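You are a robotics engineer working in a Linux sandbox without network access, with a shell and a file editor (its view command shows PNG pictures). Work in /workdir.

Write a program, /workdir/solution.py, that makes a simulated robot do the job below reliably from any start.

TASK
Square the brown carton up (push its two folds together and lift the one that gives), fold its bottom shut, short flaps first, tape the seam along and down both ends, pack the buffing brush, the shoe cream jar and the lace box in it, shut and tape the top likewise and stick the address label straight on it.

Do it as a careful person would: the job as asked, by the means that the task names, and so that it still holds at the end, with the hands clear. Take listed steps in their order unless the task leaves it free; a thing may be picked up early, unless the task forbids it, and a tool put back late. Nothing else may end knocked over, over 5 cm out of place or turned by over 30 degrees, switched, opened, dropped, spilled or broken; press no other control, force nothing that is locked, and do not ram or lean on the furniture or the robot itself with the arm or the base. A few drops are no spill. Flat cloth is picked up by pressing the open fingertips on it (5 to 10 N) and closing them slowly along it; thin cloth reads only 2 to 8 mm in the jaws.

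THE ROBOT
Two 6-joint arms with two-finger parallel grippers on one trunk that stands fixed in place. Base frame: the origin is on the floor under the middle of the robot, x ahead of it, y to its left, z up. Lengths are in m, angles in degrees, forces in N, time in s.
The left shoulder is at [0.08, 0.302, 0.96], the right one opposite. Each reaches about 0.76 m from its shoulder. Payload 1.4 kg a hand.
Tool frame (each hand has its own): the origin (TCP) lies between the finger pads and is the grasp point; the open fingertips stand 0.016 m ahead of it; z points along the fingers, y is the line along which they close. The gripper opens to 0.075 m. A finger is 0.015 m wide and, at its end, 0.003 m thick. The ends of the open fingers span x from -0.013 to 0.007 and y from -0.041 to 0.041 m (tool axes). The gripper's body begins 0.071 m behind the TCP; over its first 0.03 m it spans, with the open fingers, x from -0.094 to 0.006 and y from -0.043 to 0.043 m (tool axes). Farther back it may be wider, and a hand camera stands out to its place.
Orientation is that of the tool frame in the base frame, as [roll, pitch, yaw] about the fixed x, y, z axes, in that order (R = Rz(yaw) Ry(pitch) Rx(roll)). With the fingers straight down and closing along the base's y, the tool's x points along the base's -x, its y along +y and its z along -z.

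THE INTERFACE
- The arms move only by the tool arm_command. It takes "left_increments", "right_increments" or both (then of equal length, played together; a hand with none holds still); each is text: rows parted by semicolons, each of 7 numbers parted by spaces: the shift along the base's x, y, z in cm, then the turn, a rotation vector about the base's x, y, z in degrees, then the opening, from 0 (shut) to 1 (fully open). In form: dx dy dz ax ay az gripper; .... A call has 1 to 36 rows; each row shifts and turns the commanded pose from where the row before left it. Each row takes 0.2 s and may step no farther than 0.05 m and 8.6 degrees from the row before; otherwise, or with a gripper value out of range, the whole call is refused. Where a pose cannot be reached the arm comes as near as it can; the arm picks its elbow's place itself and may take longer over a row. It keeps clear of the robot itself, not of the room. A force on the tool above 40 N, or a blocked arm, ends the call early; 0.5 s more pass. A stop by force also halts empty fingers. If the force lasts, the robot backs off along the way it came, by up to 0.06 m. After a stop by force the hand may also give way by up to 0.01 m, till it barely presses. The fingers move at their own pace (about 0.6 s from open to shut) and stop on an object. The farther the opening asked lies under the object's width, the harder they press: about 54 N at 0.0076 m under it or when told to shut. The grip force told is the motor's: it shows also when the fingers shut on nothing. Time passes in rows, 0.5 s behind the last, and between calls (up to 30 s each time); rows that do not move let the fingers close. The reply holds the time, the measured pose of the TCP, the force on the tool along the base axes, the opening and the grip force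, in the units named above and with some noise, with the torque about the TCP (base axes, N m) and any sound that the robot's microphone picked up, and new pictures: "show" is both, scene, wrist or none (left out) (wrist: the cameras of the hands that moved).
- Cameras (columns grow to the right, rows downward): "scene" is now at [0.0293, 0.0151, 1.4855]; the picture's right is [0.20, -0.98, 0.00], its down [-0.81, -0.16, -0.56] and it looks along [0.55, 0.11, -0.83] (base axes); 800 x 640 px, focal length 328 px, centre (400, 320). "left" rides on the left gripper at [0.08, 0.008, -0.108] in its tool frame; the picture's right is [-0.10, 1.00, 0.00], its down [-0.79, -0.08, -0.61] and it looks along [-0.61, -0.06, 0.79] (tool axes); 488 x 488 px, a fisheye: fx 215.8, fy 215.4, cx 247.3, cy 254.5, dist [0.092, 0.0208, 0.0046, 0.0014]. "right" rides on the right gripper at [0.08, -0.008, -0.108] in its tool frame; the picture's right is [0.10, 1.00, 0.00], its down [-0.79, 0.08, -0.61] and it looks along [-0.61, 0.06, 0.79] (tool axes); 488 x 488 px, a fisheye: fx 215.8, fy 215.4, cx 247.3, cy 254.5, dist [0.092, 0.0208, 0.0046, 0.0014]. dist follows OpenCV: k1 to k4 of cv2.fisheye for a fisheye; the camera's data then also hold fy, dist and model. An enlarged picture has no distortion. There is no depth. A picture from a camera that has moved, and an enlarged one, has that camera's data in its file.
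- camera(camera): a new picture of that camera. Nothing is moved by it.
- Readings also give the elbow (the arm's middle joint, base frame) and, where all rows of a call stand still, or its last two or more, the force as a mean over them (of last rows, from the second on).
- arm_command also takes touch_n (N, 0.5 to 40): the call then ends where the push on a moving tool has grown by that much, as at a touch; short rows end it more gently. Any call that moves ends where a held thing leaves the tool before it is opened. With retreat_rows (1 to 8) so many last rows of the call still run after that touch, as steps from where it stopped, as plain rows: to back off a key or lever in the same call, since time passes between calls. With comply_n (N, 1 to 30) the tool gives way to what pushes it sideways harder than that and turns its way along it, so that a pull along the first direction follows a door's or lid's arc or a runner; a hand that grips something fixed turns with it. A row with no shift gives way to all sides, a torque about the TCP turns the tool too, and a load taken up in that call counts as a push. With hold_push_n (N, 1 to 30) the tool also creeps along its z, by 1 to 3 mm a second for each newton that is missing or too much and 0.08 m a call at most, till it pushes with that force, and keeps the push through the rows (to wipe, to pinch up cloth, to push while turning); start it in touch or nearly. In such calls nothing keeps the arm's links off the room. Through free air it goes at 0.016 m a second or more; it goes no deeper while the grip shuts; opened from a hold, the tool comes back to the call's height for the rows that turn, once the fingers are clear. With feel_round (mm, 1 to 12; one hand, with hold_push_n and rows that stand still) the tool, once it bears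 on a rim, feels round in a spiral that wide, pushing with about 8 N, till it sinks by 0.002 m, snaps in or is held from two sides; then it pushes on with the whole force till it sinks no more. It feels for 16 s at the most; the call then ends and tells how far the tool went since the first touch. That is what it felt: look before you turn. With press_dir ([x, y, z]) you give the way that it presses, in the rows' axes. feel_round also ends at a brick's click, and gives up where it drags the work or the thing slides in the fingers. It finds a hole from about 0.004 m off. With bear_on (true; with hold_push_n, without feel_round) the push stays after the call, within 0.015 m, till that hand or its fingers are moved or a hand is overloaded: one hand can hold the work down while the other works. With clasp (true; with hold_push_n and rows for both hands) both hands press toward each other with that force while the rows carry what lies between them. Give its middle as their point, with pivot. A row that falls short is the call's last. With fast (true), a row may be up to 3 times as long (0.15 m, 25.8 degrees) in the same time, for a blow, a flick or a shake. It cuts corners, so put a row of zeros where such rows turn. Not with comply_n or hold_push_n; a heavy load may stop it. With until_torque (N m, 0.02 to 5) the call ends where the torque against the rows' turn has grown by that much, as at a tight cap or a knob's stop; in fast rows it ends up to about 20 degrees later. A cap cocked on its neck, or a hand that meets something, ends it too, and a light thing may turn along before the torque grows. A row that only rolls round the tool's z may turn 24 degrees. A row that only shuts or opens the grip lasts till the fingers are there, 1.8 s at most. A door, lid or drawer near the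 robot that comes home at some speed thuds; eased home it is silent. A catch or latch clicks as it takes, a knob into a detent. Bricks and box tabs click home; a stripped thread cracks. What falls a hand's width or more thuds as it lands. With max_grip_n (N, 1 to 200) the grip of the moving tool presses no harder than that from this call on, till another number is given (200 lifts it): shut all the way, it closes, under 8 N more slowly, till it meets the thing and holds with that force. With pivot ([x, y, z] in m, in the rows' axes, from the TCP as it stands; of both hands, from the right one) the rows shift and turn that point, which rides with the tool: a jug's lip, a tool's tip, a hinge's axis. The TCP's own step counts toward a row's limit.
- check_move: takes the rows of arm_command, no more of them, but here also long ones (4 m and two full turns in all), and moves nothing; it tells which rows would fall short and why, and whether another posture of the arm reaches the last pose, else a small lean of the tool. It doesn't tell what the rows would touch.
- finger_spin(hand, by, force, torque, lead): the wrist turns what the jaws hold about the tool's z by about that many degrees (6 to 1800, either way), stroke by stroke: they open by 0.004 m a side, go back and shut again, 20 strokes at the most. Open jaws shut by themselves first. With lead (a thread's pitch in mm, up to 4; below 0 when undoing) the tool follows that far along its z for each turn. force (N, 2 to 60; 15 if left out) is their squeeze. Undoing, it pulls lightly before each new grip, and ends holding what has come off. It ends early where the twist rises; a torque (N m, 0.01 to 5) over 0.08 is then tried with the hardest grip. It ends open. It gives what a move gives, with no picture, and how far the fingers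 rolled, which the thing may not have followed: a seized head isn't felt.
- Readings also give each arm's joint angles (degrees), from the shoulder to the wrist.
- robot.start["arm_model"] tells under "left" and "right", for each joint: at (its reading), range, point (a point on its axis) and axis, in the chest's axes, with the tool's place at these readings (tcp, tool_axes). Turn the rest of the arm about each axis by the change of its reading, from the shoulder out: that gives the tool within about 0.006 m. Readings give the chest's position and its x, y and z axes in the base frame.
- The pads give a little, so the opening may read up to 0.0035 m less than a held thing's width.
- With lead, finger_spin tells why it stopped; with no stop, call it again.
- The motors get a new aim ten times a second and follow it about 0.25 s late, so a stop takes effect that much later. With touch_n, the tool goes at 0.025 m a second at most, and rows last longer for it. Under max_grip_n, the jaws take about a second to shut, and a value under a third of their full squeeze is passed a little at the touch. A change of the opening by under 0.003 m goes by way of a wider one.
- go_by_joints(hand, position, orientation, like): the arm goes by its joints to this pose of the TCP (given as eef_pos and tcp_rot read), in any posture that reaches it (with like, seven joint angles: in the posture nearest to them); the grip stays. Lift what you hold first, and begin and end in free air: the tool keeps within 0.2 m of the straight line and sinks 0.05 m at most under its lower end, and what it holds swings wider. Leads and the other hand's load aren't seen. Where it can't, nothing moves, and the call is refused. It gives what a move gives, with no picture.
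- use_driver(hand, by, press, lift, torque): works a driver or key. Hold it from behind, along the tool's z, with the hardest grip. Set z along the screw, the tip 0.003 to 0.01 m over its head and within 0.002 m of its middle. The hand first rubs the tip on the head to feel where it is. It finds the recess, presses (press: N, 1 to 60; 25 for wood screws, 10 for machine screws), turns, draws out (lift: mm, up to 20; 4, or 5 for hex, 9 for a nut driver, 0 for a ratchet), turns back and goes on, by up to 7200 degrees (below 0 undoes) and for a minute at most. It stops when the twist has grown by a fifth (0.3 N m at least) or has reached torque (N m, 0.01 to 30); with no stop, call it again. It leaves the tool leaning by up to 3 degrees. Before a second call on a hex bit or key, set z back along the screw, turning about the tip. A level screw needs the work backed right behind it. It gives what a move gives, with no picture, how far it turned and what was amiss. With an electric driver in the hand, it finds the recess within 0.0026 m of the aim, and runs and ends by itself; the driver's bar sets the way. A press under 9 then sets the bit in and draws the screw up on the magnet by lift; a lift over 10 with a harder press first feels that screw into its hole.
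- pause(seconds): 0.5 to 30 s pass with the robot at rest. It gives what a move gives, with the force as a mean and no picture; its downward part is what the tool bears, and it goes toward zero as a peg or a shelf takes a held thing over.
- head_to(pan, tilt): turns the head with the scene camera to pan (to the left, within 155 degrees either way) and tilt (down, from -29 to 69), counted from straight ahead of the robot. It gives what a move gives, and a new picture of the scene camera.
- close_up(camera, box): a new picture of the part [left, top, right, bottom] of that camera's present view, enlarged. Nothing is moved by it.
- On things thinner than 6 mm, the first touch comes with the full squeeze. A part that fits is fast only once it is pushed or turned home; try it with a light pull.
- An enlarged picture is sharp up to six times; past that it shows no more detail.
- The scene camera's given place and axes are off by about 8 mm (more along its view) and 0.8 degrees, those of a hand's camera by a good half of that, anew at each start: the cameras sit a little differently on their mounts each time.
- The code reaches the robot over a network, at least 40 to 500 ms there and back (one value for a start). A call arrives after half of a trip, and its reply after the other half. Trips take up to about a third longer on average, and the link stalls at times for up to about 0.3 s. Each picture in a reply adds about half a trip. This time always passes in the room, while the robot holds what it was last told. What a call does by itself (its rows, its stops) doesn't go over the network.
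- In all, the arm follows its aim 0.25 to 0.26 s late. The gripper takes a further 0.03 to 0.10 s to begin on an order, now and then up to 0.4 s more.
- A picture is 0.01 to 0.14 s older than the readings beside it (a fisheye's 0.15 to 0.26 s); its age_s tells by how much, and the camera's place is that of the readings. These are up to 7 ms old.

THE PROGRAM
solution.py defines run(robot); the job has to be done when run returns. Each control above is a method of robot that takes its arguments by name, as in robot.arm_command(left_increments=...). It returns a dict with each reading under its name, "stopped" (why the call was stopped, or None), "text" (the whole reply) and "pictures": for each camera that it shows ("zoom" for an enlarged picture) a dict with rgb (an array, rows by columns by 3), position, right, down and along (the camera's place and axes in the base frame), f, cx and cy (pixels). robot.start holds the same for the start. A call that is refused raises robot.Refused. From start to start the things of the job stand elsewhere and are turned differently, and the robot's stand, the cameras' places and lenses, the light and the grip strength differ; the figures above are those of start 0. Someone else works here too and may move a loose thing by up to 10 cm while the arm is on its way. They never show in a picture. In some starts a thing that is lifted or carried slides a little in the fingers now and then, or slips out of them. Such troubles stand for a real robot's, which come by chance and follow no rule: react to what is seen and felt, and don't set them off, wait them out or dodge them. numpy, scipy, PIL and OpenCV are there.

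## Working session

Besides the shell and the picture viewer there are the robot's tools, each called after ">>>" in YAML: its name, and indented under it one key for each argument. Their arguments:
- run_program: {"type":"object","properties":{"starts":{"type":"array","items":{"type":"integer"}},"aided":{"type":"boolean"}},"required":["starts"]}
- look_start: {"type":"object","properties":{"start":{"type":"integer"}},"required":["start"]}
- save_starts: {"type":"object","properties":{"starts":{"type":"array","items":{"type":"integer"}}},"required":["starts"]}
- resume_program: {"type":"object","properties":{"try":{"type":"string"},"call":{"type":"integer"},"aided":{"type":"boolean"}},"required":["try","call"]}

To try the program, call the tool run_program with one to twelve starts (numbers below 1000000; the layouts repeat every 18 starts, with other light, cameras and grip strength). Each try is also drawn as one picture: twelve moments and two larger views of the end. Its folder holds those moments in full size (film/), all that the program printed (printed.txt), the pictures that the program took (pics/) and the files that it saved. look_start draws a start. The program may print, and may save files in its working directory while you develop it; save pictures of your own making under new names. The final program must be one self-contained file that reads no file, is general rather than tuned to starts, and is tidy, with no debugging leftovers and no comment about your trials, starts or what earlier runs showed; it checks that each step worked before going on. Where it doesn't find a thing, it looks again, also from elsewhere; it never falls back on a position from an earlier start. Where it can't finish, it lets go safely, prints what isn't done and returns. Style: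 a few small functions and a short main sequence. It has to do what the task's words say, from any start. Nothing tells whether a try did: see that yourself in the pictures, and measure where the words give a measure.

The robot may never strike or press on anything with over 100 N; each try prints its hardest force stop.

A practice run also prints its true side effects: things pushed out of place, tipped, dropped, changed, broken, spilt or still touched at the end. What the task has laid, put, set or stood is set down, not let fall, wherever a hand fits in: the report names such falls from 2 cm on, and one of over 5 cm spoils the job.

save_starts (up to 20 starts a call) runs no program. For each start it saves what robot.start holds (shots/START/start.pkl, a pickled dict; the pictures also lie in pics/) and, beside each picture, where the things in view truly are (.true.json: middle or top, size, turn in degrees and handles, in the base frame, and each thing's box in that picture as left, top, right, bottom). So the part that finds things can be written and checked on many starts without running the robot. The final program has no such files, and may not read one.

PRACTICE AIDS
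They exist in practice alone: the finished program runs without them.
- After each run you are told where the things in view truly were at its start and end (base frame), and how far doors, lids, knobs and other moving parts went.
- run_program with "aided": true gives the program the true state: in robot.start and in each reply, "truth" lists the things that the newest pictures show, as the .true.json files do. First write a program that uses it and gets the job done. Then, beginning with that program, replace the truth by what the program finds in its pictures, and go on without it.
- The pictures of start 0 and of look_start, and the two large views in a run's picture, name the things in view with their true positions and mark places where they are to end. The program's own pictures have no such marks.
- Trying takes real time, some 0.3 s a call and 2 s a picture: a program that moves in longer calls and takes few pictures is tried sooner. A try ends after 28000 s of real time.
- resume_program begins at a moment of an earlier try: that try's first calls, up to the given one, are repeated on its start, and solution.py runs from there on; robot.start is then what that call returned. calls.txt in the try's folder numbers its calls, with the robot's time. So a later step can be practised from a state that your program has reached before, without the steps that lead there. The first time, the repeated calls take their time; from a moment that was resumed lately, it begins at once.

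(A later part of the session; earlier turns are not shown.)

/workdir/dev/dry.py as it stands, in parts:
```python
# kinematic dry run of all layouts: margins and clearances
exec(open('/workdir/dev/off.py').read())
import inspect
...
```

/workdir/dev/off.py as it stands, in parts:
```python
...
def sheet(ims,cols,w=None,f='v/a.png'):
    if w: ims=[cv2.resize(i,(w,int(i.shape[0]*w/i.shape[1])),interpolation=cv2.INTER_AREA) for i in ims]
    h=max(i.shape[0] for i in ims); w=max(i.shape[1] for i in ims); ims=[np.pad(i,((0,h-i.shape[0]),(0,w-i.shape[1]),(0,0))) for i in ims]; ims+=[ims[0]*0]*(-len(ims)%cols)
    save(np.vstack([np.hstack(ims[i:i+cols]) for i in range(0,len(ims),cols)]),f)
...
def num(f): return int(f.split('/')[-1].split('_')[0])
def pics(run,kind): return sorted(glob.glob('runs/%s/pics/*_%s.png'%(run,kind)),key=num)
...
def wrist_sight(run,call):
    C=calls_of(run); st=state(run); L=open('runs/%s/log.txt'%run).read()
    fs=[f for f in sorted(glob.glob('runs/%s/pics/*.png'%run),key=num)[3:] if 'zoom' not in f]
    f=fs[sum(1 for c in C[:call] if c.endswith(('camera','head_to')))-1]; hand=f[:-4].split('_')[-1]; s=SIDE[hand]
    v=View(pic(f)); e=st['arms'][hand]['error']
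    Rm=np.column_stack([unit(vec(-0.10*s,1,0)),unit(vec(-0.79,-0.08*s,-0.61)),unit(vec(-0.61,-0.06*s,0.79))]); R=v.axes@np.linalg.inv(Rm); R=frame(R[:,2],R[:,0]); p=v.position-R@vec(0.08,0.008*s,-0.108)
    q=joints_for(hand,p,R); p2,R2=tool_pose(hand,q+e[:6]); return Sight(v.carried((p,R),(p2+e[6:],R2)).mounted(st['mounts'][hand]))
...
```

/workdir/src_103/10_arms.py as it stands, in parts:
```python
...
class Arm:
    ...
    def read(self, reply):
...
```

View /workdir/v/a.png

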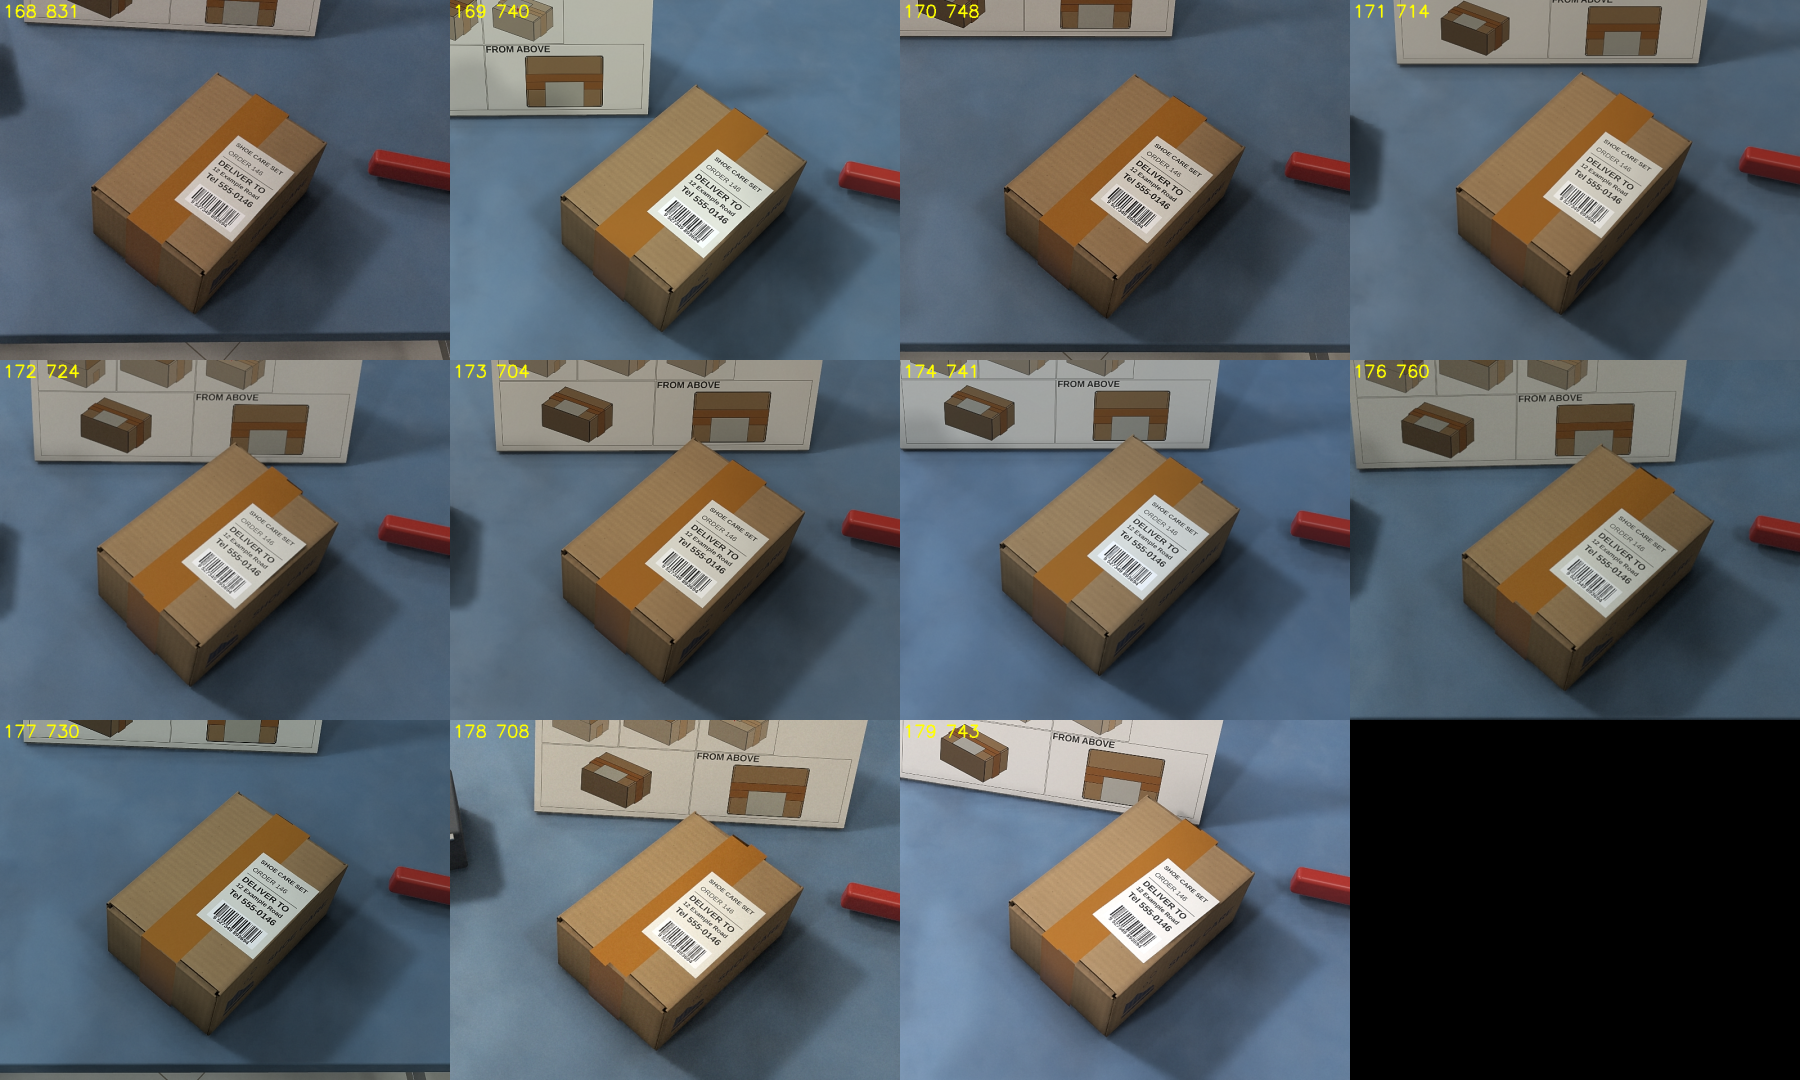

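View /workdir/v/b.png

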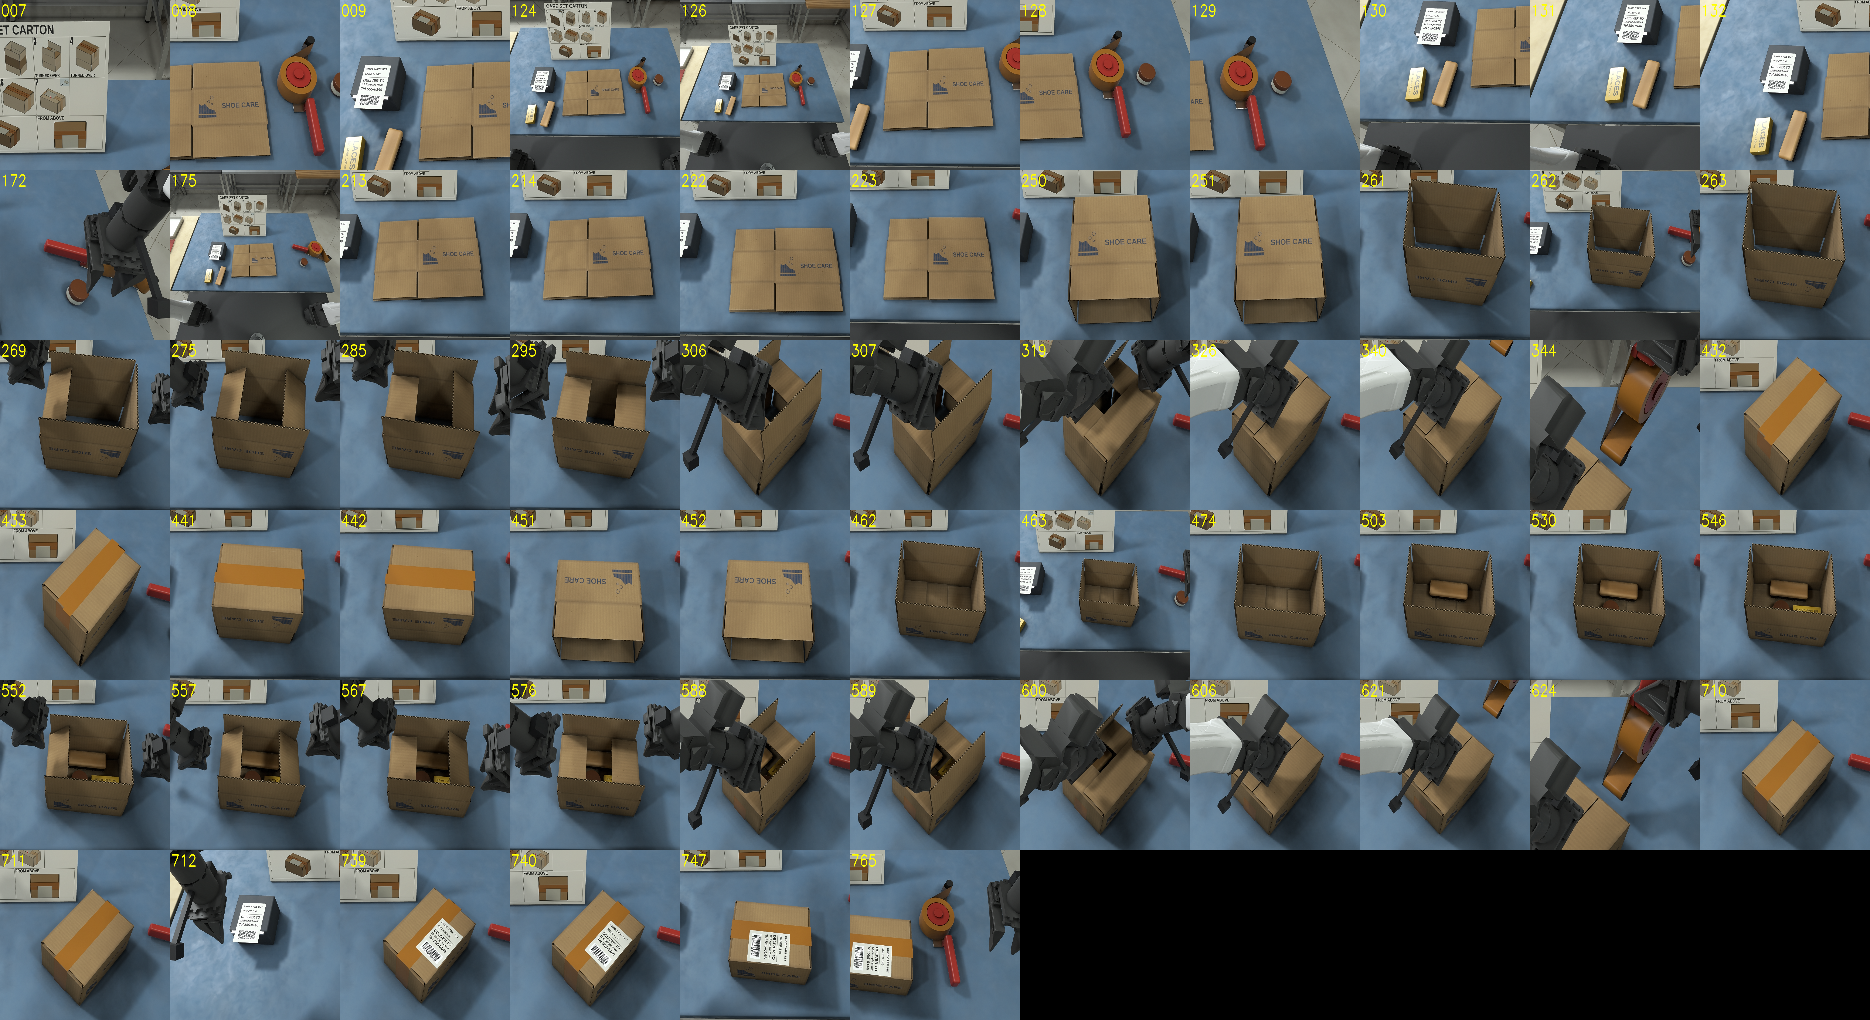

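```bash
cd /workdir; cat > /tmp/chk2.py <<'E'
exec(open('/workdir/dev/off.py').read())
A=[];B=[];C=[]
for n in (168,169,170,171,172,173,174,176,177,178,179):
    r='103_start%d'%n; fs=pics(r,'zoom'); ns=[num(f) for f in fs]
    gaps=[i for i in range(1,len(ns)) if ns[i]-ns[i-1]>70 and ns[i]>200]
    def lab(f):
        im=cv2.imread(f)[...,::-1].copy(); cv2.putText(im,'%d %s'%(n,f.split('/')[-1][:3]),(5,40),0,1.4,(255,255,0),3); return cv2.resize(im,(320,320),interpolation=cv2.INTER_AREA)
    A.append(lab(fs[gaps[0]]))
    last=[num(f) for f in pics(r,'left')][-1]
    i=[i for i,k in enumerate(ns) if k>last][1]
    B.append(lab(fs[i]))
sheet(A+[A[0]*0]+B,6,None,'v/a.png')
ims=[]
for n in (168,169,170,171,172,173,174,176,177,178,179):
    im=cv2.imread('runs/103_start%d/film.png'%n)[600:,640:,::-1].copy(); cv2.putText(im,str(n),(5,30),0,1,(255,255,0),2); ims.append(im[:,100:540])
sheet(ims,4,None,'v/b.png')
r='103_start175'
fs=[f for f in sorted(glob.glob('runs/%s/pics/*.png'%r),key=num) if num(f)>140]
print([f.split('/')[-1] for f in fs])
ims=[]
for f in fs[:18]:
    im=cv2.resize(cv2.imread(f)[...,::-1],(300,300),interpolation=cv2.INTER_AREA); cv2.putText(im,f.split('/')[-1][:-4],(5,20),0,.7,(255,255,0),2); ims.append(im)
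sheet(ims,6,None,'v/c.png')
E
python3 /tmp/chk2.py; sed -n 125,190p runs/103_start175/calls.txt | tr '\n' ';'
```

```text
['154_zoom.png', '158_zoom.png', '165_left.png', '185_left.png', '189_zoom.png', '196_left.png', '200_zoom.png', '207_left.png', '219_left.png', '223_zoom.png', '225_left.png', '231_left.png', '242_left.png', '247_zoom.png', '253_left.png', '265_left.png', '270_zoom.png', '276_left.png']
125 207.2 s arm_command;126 208.9 s arm_command;127 213.4 s arm_command;128 213.6 s close_up;129 215.0 s arm_command;130 218.8 s arm_command;131 219.0 s close_up;132 222.9 s arm_command;133 227.4 s arm_command;134 228.3 s arm_command;135 229.2 s arm_command;136 230.4 s pause;137 230.6 s camera;138 232.3 s arm_command;139 233.2 s arm_command;140 235.7 s arm_command;141 237.0 s pause;142 238.8 s arm_command;143 239.9 s arm_command;144 240.8 s arm_command;145 241.9 s arm_command;146 243.6 s pause;147 245.1 s arm_command;148 246.5 s arm_command;149 247.6 s arm_command;150 250.6 s arm_command;151 254.8 s arm_command;152 255.7 s arm_command;153 256.6 s arm_command;154 257.8 s pause;155 258.0 s camera;156 259.1 s arm_command;157 261.9 s arm_command;158 265.8 s arm_command;159 266.0 s close_up;160 269.9 s arm_command;161 272.3 s arm_command;162 273.3 s arm_command;163 274.2 s arm_command;164 275.4 s pause;165 275.6 s camera;166 276.9 s arm_command;167 279.3 s arm_command;168 283.1 s arm_command;169 283.3 s close_up;170 287.2 s arm_command;171 289.9 s arm_command;172 290.8 s arm_command;173 291.7 s arm_command;174 292.9 s pause;175 293.1 s camera;176 294.8 s arm_command;177 295.7 s arm_command;178 298.6 s arm_command;179 299.9 s pause;180 300.8 s arm_command;181 302.1 s arm_command;182 303.2 s arm_command;183 304.2 s arm_command;184 305.1 s arm_command;185 306.3 s pause;186 306.5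 s camera;187 307.6 s arm_command;188 310.0 s arm_command;189 313.7 s arm_command;190 313.9 s close_up;
```

View /workdir/v/a.png

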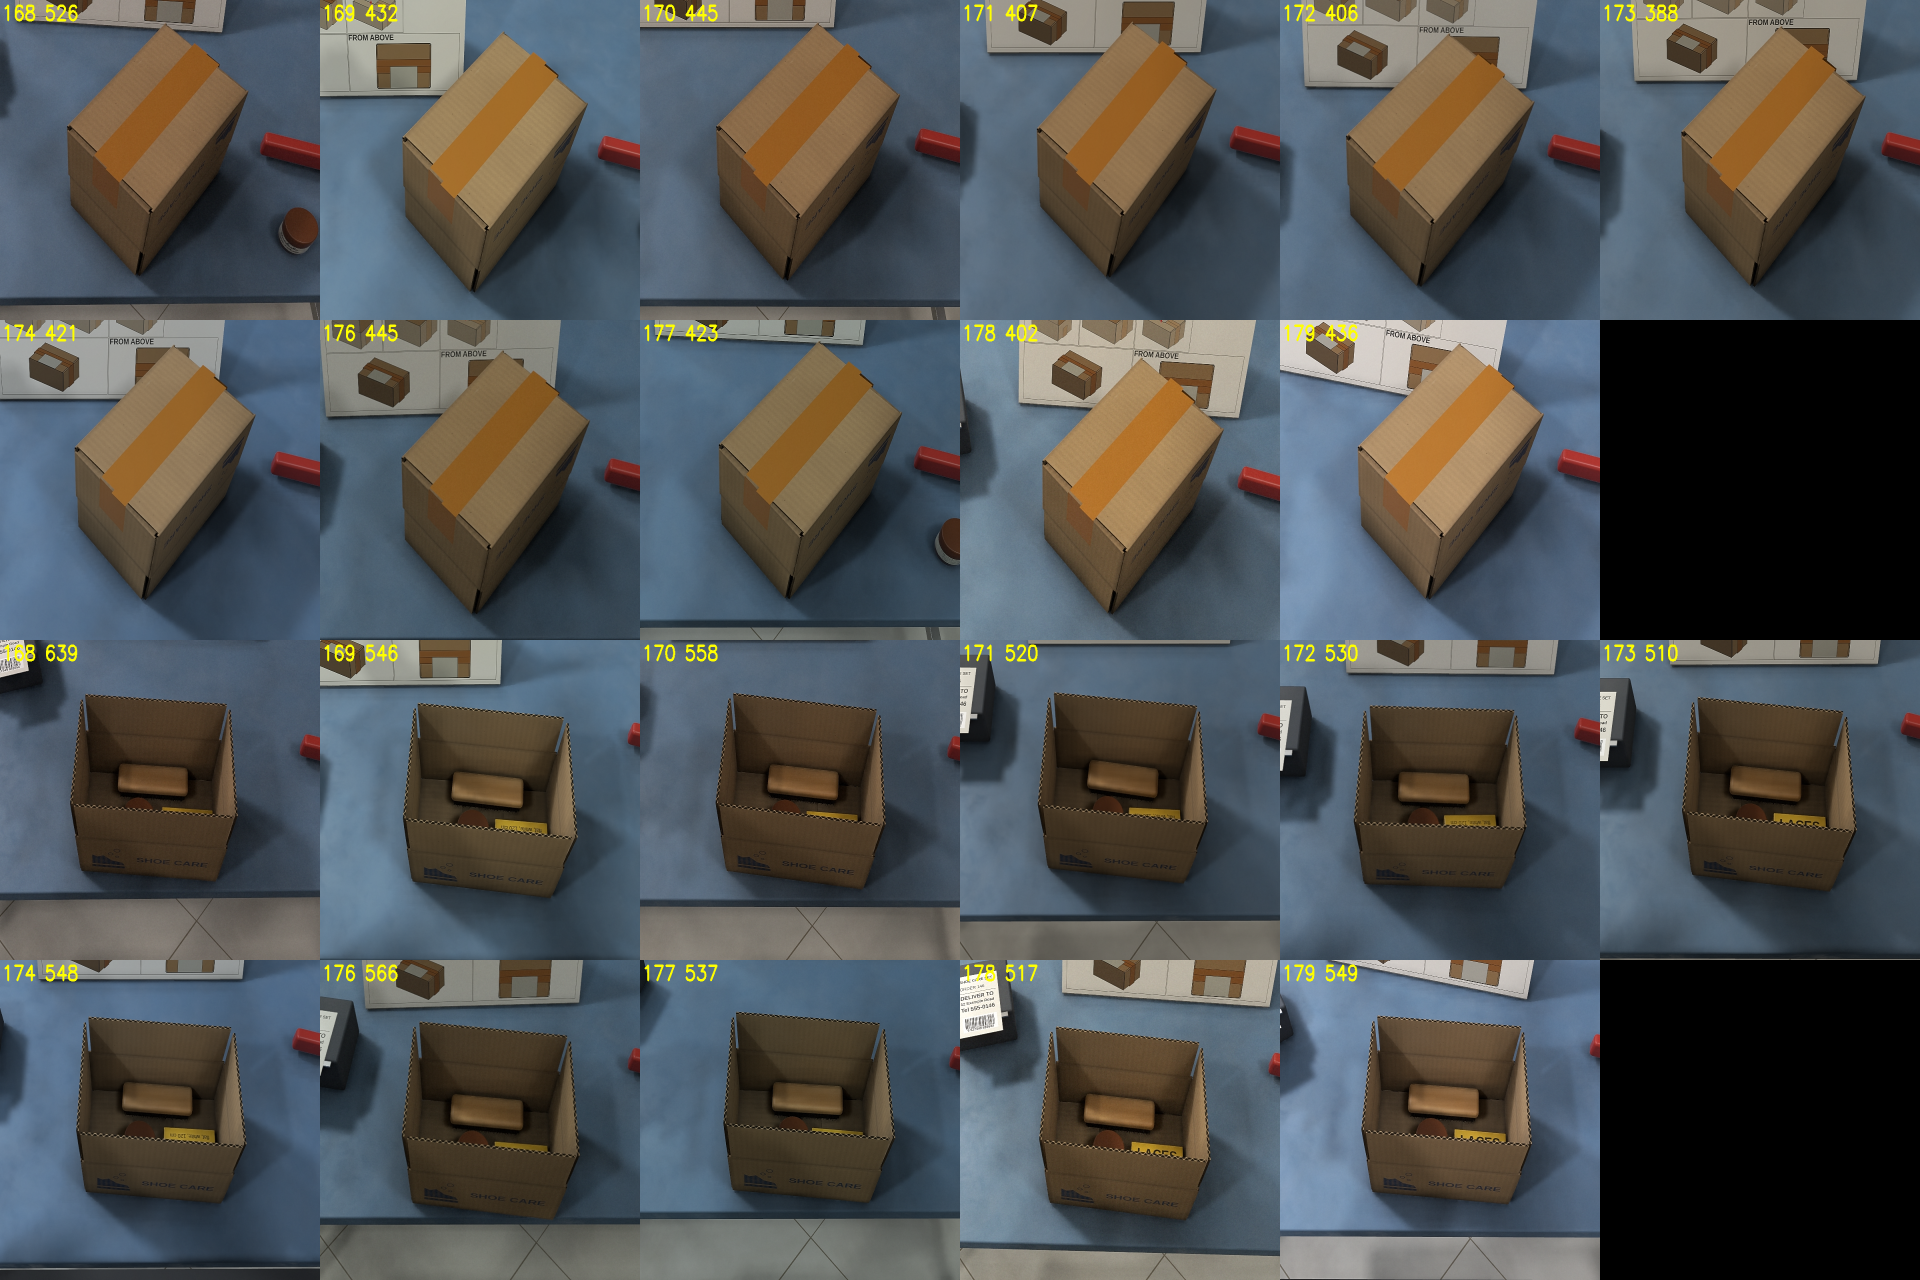

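View /workdir/v/b.png

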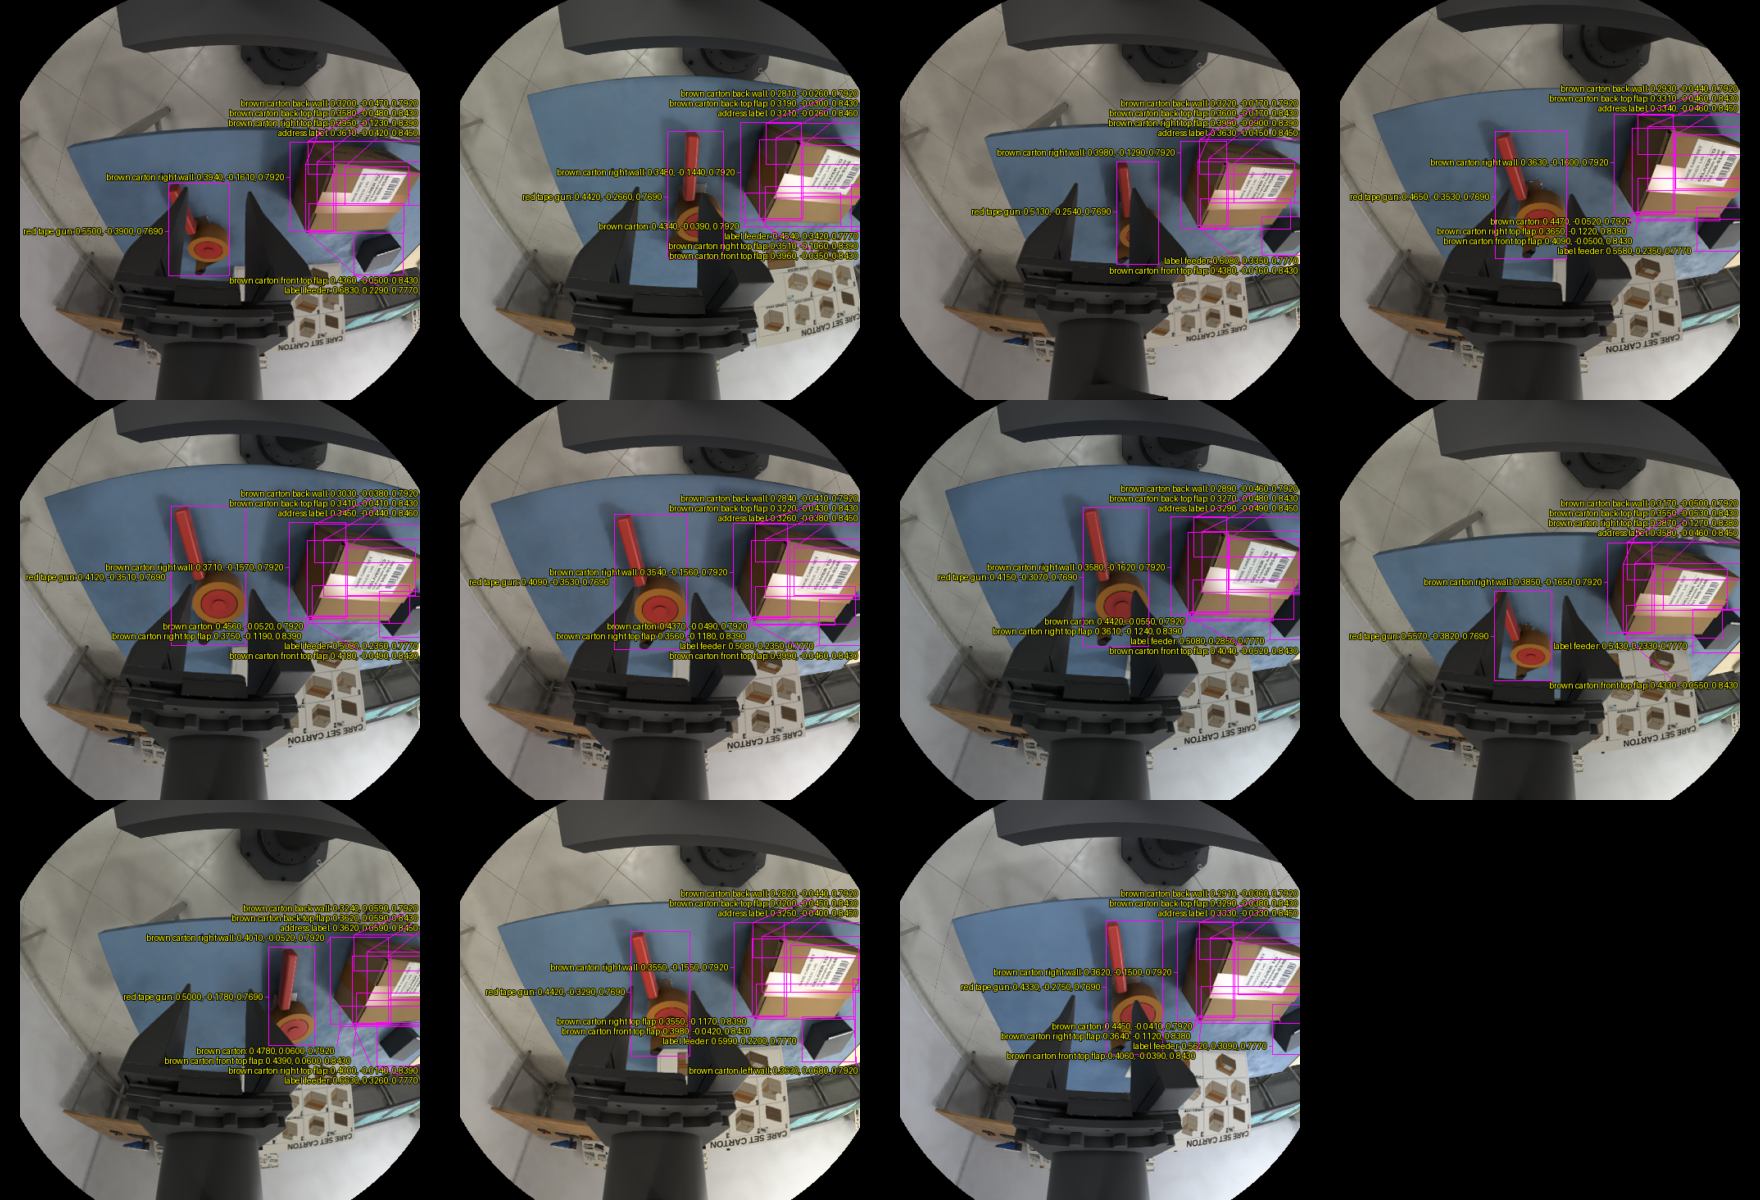

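View /workdir/v/c.png

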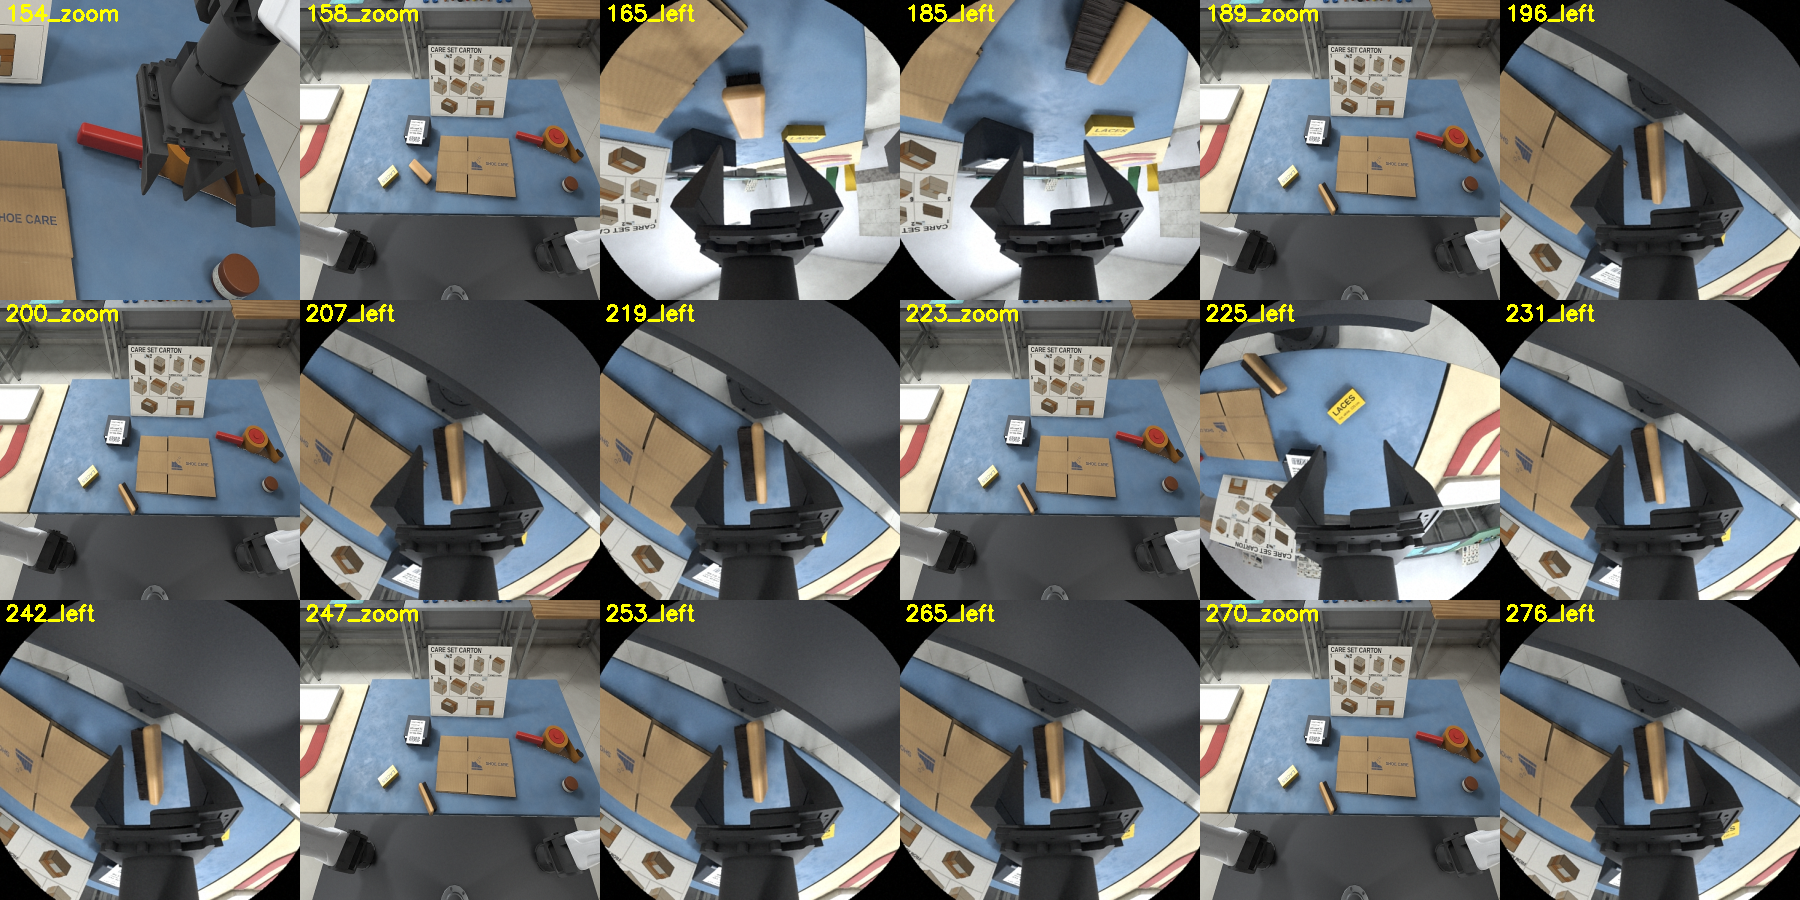

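```bash
cd /workdir; cat src/30_find.py
```

```text
# ---------------------------------------------------------------- finding things

def block(length, width, low, high, x=0, y=0):
    return np.array(list(product(x + length * vec(-0.5, 0, 0.5), y + width * vec(-0.5, 0, 0.5),
                                 (low, high))))


def disc(radius, low, high, x=0, y=0):
    return np.array([(x + radius * cos(a), y + radius * sin(a), z)
                     for a in range(0, 360, 15) for z in (low, high)])


class Place(namedtuple('Place', 'x y yaw z', defaults=[0])):
    """Level axes on the table, or z above it."""

    @property
    def axes(self):
        return rot(Z, self.yaw)

    def placed(self, points):
        return vec(self.x, self.y, TABLE + self.z) + points @ self.axes.T

    def at(self, x=0, y=0, z=0):
        return self.placed(vec(x, y, z))

    def own(self, points):
        return (points - self.at()) @ self.axes

    def towards(self, other, t):
        return Place(*mix(vec(*self), vec(*other), t))

    def near(self, other, distance, degrees):
        return norm(self.own(other.at())[:2]) < distance and abs(self.yaw - other.yaw) < degrees


@dataclass(eq=False)
class Thing:
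    name: str
    colour: str
    period: int         # it looks the same after a turn by so much
    parts: list         # convex, and all of that colour
    bulk: list          # blocks that hold all of it
    ground: str = 'table'       # the colour round the parts


FLAT = Thing('flat carton', 'card', 180, [block(0.254, 0.366, 0.004, 0.0125)],
             [block(0.254, 0.37, 0, 0.0125)])
BRUSH = Thing('buffing brush', 'card', 180, [block(0.117, 0.039, 0.018, 0.033)],
              [block(0.12, 0.042, 0, 0.034)])
JAR = Thing('shoe cream jar', 'lid', 10, [disc(0.0255, 0.028, 0.041)],
            [block(0.048, 0.048, 0, 0.041)])
LACES = Thing('lace box', 'yellow', 180, [block(0.085, 0.045, 0, 0.024)],
              [block(0.085, 0.045, 0, 0.024)])
LABEL = Thing('address label', 'white', 180, [block(0.114, 0.076, 0.075, 0.075)],
              [block(0.118, 0.12, 0, 0.075, 0.026), block(0.114, 0.076, 0.07, 0.075)], 'grey')
GUN = Thing('tape gun', 'red', 360, [disc(0.0365, 0.0555, 0.0555, 0.037, 0.0095),
                                     block(0.128, 0.019, 0.014, 0.044, -0.086, -0.018)],
            [block(0.108, 0.108, 0, 0.058, 0.037, 0.0085),
             block(0.13, 0.024, 0, 0.046, -0.087, -0.018),
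             block(0.08, 0.06, 0, 0.058, 0.115, -0.035)])

HALF_LENGTH, HALF_WIDTH = 0.1136, 0.0785        # of the carton's outside
LONG_HINGE, SHORT_HINGE, FLAP = 0.0765, 0.1117, 0.0765
OPEN_END, SHUT_END = 0.127, 0.055               # how far these are from the walls' middle
SPRUNG = 53                                     # the fold of a long flap that was shut and let go
HINGES = 0, 0.1765, 0, 0.1025                   # how high the upper ones are after each tip


def lying(far_end, lean):
    """The carton on its side, open towards the robot, its short walls leaning to the left."""
    body = block(OPEN_END + far_end, 2 * HALF_LENGTH, 0, 2 * HALF_WIDTH, (far_end - OPEN_END) / 2)
    shear = np.outer(body[:, 2], vec(0, sin(lean), cos(lean) - 1))
    return [body + shear - Y * HALF_WIDTH * sin(lean)]


def askew(height, skew):
    """The standing carton with its flaps upright, its long walls turned against its ends."""
    body = block(2 * HALF_WIDTH, 2 * HALF_LENGTH, 0, height)
    return body + np.outer(body[:, 1], vec(-sin(skew), cos(skew) - 1, 0))


def standing(hinge, *folds):
    """The standing carton with its near, far, right and left upper flap folded in so far."""
    parts = [block(2 * HALF_WIDTH, 2 * HALF_LENGTH, 0, hinge + 0.002)]
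    for fold, turn in zip(folds, (0, 180, 90, 270)):
        out, half = (SHORT_HINGE, LONG_HINGE) if turn % 180 else (LONG_HINGE, SHORT_HINGE)
        flap = block(0.004, 2 * half, 0, FLAP) @ rot(Y, fold).T + vec(-out, 0, hinge)
        parts.append(flap @ rot(Z, turn).T)
    return parts


def table_blue(view):
    """The colour of the table, which is bluer than any grey under a colour cast."""
    r, g, b = cv2.split(cv2.blur(np.float32(view.rgb), (3, 3)) + 0.1)
    bluish = (b > 1.15 * r) & (b > 1.02 * g) & (g > 1.05 * r) & (g > 40)
    require(bluish.sum() > 500, 'the table is not in view')
    bluish &= b > 0.76 * np.percentile(b[bluish] / r[bluish], 95) * r
    return np.median(view.rgb[bluish], 0)


def filled(outlines, shape):
    mask = np.zeros(shape, np.uint8)
    for outline in outlines:
        cv2.fillConvexPoly(mask, cv2.convexHull(np.int32(outline * 16)), 1, shift=4)
    return mask


def climb(score, start, steps, rounds=5):
    """Goes uphill from the start, one number or two at a time, in ever shorter steps."""
    x, best = vec(*start), score(vec(*start))
    single = np.diag(steps)[np.flatnonzero(steps)]
    moves = [*single, *(a + s * b for i, a in enumerate(single[:3]) for b in single[:i]
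                        for s in (1, -1))]
    for scale in 0.5 ** np.arange(rounds):
        better = True
        while better:
            better = False
            for move, sign in product(moves, (scale, -scale)):
                while (value := score(x + sign * move)) > best:
                    x, best, better = x + sign * move, value, True
    return x


class Sight:
    """The colours in a view, with the table's blue as the measure of the light."""

    def __init__(self, view, blue=None):
        self.view = view
        blue = table_blue(view) if blue is None else blue
        rgb = cv2.GaussianBlur(view.rgb, (0, 0), 0.8)
        balanced = np.float32(rgb * vec(0.8, 1, 1.2) / blue)
        hue, sat, value = cv2.split(cv2.cvtColor(balanced, cv2.COLOR_RGB2HSV))
        hue = wrap(hue - 60) + 60
        table = (hue > 170) & (sat > 0.12) & (value > 0.4) & (rgb.min(2) < 225)
        white = (sat < 0.25) & (value > 1.4) & ~table
        card = (hue > 22) & (hue < 48) & (sat > 0.2) & (sat < 0.6) & (value > 0.25)
        tape = (hue > 20) & (hue < 42) & (sat > 0.58)
        red = (abs(hue) < 11) & (sat > 0.35)
        masks = dict(table=table, white=white, card=card, tape=tape, red=red, carton=card | tape,
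                     lit=card & (value > 0.9), grey=(sat < 0.25) & ~white & ~table,
                     lid=(hue > 9) & (hue < 26) & (sat > 0.17),
                     yellow=(hue > 39) & (hue < 70) & (sat > 0.2) | white)
        self.masks = {name: np.float32(mask) for name, mask in masks.items()}

    def table_top(self):
        """A mask of the table top with all that is on it."""
        blue = cv2.erode(np.uint8(self.masks['table']), np.ones((7, 7)))
        patches = cv2.connectedComponents(blue)[1]
        sizes = np.bincount(patches[patches > 0], minlength=2)
        large = np.argwhere((sizes > 0.1 * sizes.max())[patches])[:, ::-1]
        require(len(large), 'the table is not in view')
        return np.float32(cv2.dilate(filled([large], blue.shape), np.ones((7, 7))))

    def from_above(self, image, height, cell=0.004):
        """An image redrawn as the plan of a level plane, and the place of each cell."""
        x, y = np.meshgrid(np.arange(0.1, 0.9, cell), np.arange(-0.75, 0.75, cell), indexing='ij')
        points = np.dstack([x, y, np.full_like(x, TABLE + height)])
        pixels = np.float32(self.view.project(points))
        pixels[(points - self.view.position) @ self.view.axes[:, 2] < 0.02] = -1
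        return cv2.remap(image, pixels, None, cv2.INTER_LINEAR), points

    def table_edges(self):
        """The x of the table's near edge and the y of its right and its left edge."""
        plan, points = self.from_above(self.table_top(), 0)
        x, y = points[plan > 0.5][:, :2].T
        beside = y[abs(x - 0.48) < 0.02]
        return x[abs(y) < 0.2].min() + 0.008, beside.min(), beside.max()

    def search(self, thing, around=None, cell=0.004):
        """Where the thing's outline best matches a patch of its colour that stands alone."""
        evidence = self.masks[thing.colour] * self.table_top() - 0.8 * self.masks[thing.ground]
        height = np.mean([part[:, 2].max() for part in thing.parts])
        plan, points = self.from_above(evidence, height, cell)
        likely = 1 if around is None else norm(around.own(points)[..., :2]) < 0.2
        reach = int(norm(np.vstack(thing.parts)[:, :2]).max() / cell) + 6
        found = []
        for yaw in range(-thing.period // 2, thing.period // 2, 10):
            if around and abs(wrap(yaw - around.yaw, thing.period)) > 60:
                continue
            outlines = [(part @ rot(Z, yaw).T)[:, 1::-1] / cell + reach for part in thing.parts]
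            inside = filled(outlines, (2 * reach + 1,) * 2)
            rim = cv2.dilate(inside, np.ones((9, 9))) - cv2.dilate(inside, np.ones((3, 3)))
            kernel = inside / inside.sum() - 0.7 * rim / rim.sum()
            score = likely * cv2.filter2D(plan, -1, kernel, borderType=cv2.BORDER_CONSTANT)
            found.append((score.max(), Place(*points.reshape(-1, 3)[score.argmax(), :2], yaw)))
        return max(found)[1]

    def covered(self, image, parts):
        """The sum of an image over the outline of convex parts, and that outline's area."""
        outlines = [self.view.project(part) for part in parts]
        corners = np.vstack(outlines)
        low, high = np.int32(np.clip([corners.min(0), corners.max(0) + 2], 0, self.view.size))
        patch = image[low[1]:high[1], low[0]:high[0]]
        if not patch.size:
            return 0, 1
        mask = filled([outline - low for outline in outlines], patch.shape)
        area = cv2.countNonZero(mask)
        return cv2.mean(patch, mask)[0] * area, max(area, 1)

    def share(self, colour, parts):
        return np.divide(*self.covered(self.masks[colour], parts))

    def spill(self, colour, parts):
        """The share of a colour in a band round the outline of the parts."""
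        mask, middle = self.masks[colour], np.vstack(parts).mean(0)
        outer, inner = (self.covered(mask, [mix(middle, part, scale) for part in parts])
                        for scale in (1.3, 1.08))
        return (outer[0] - inner[0]) / max(outer[1] - inner[1], 1)

    def fit(self, colour, shape, starts, steps, spread=np.inf):
        """The numbers for which a shape covers most of its colour and least of the table."""
        evidence = self.masks[colour] - 0.2 - 0.6 * self.masks['table']
        weight = 0.004 * self.covered(evidence, shape(vec(*starts[0])))[1]

        def score(x, start):
            stray = np.sum(((x - start) / spread) ** 2) if abs(x[2] - start[2]) < 25 else np.inf
            return self.covered(evidence, shape(x))[0] - weight * stray

        tops = [climb(lambda x: score(x, start), start, steps) for start in starts]
        return max(tops, key=lambda x: score(x, x))

    def locate(self, thing, around=None):
        """The thing's place, or None if it doesn't show."""
        def shape(x):
            return [Place(*x).placed(part) for part in thing.parts]

        x = self.fit(thing.colour, shape, [self.search(thing, around)[:3]], (0.006, 0.006, 4))
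        if (self.share(thing.colour, shape(x)) < 0.65 or self.share('table', shape(x)) > 0.1
                or self.spill(thing.colour, shape(x)) > 0.3):
            return None
        return Place(x[0], x[1], wrap(x[2], thing.period))
```

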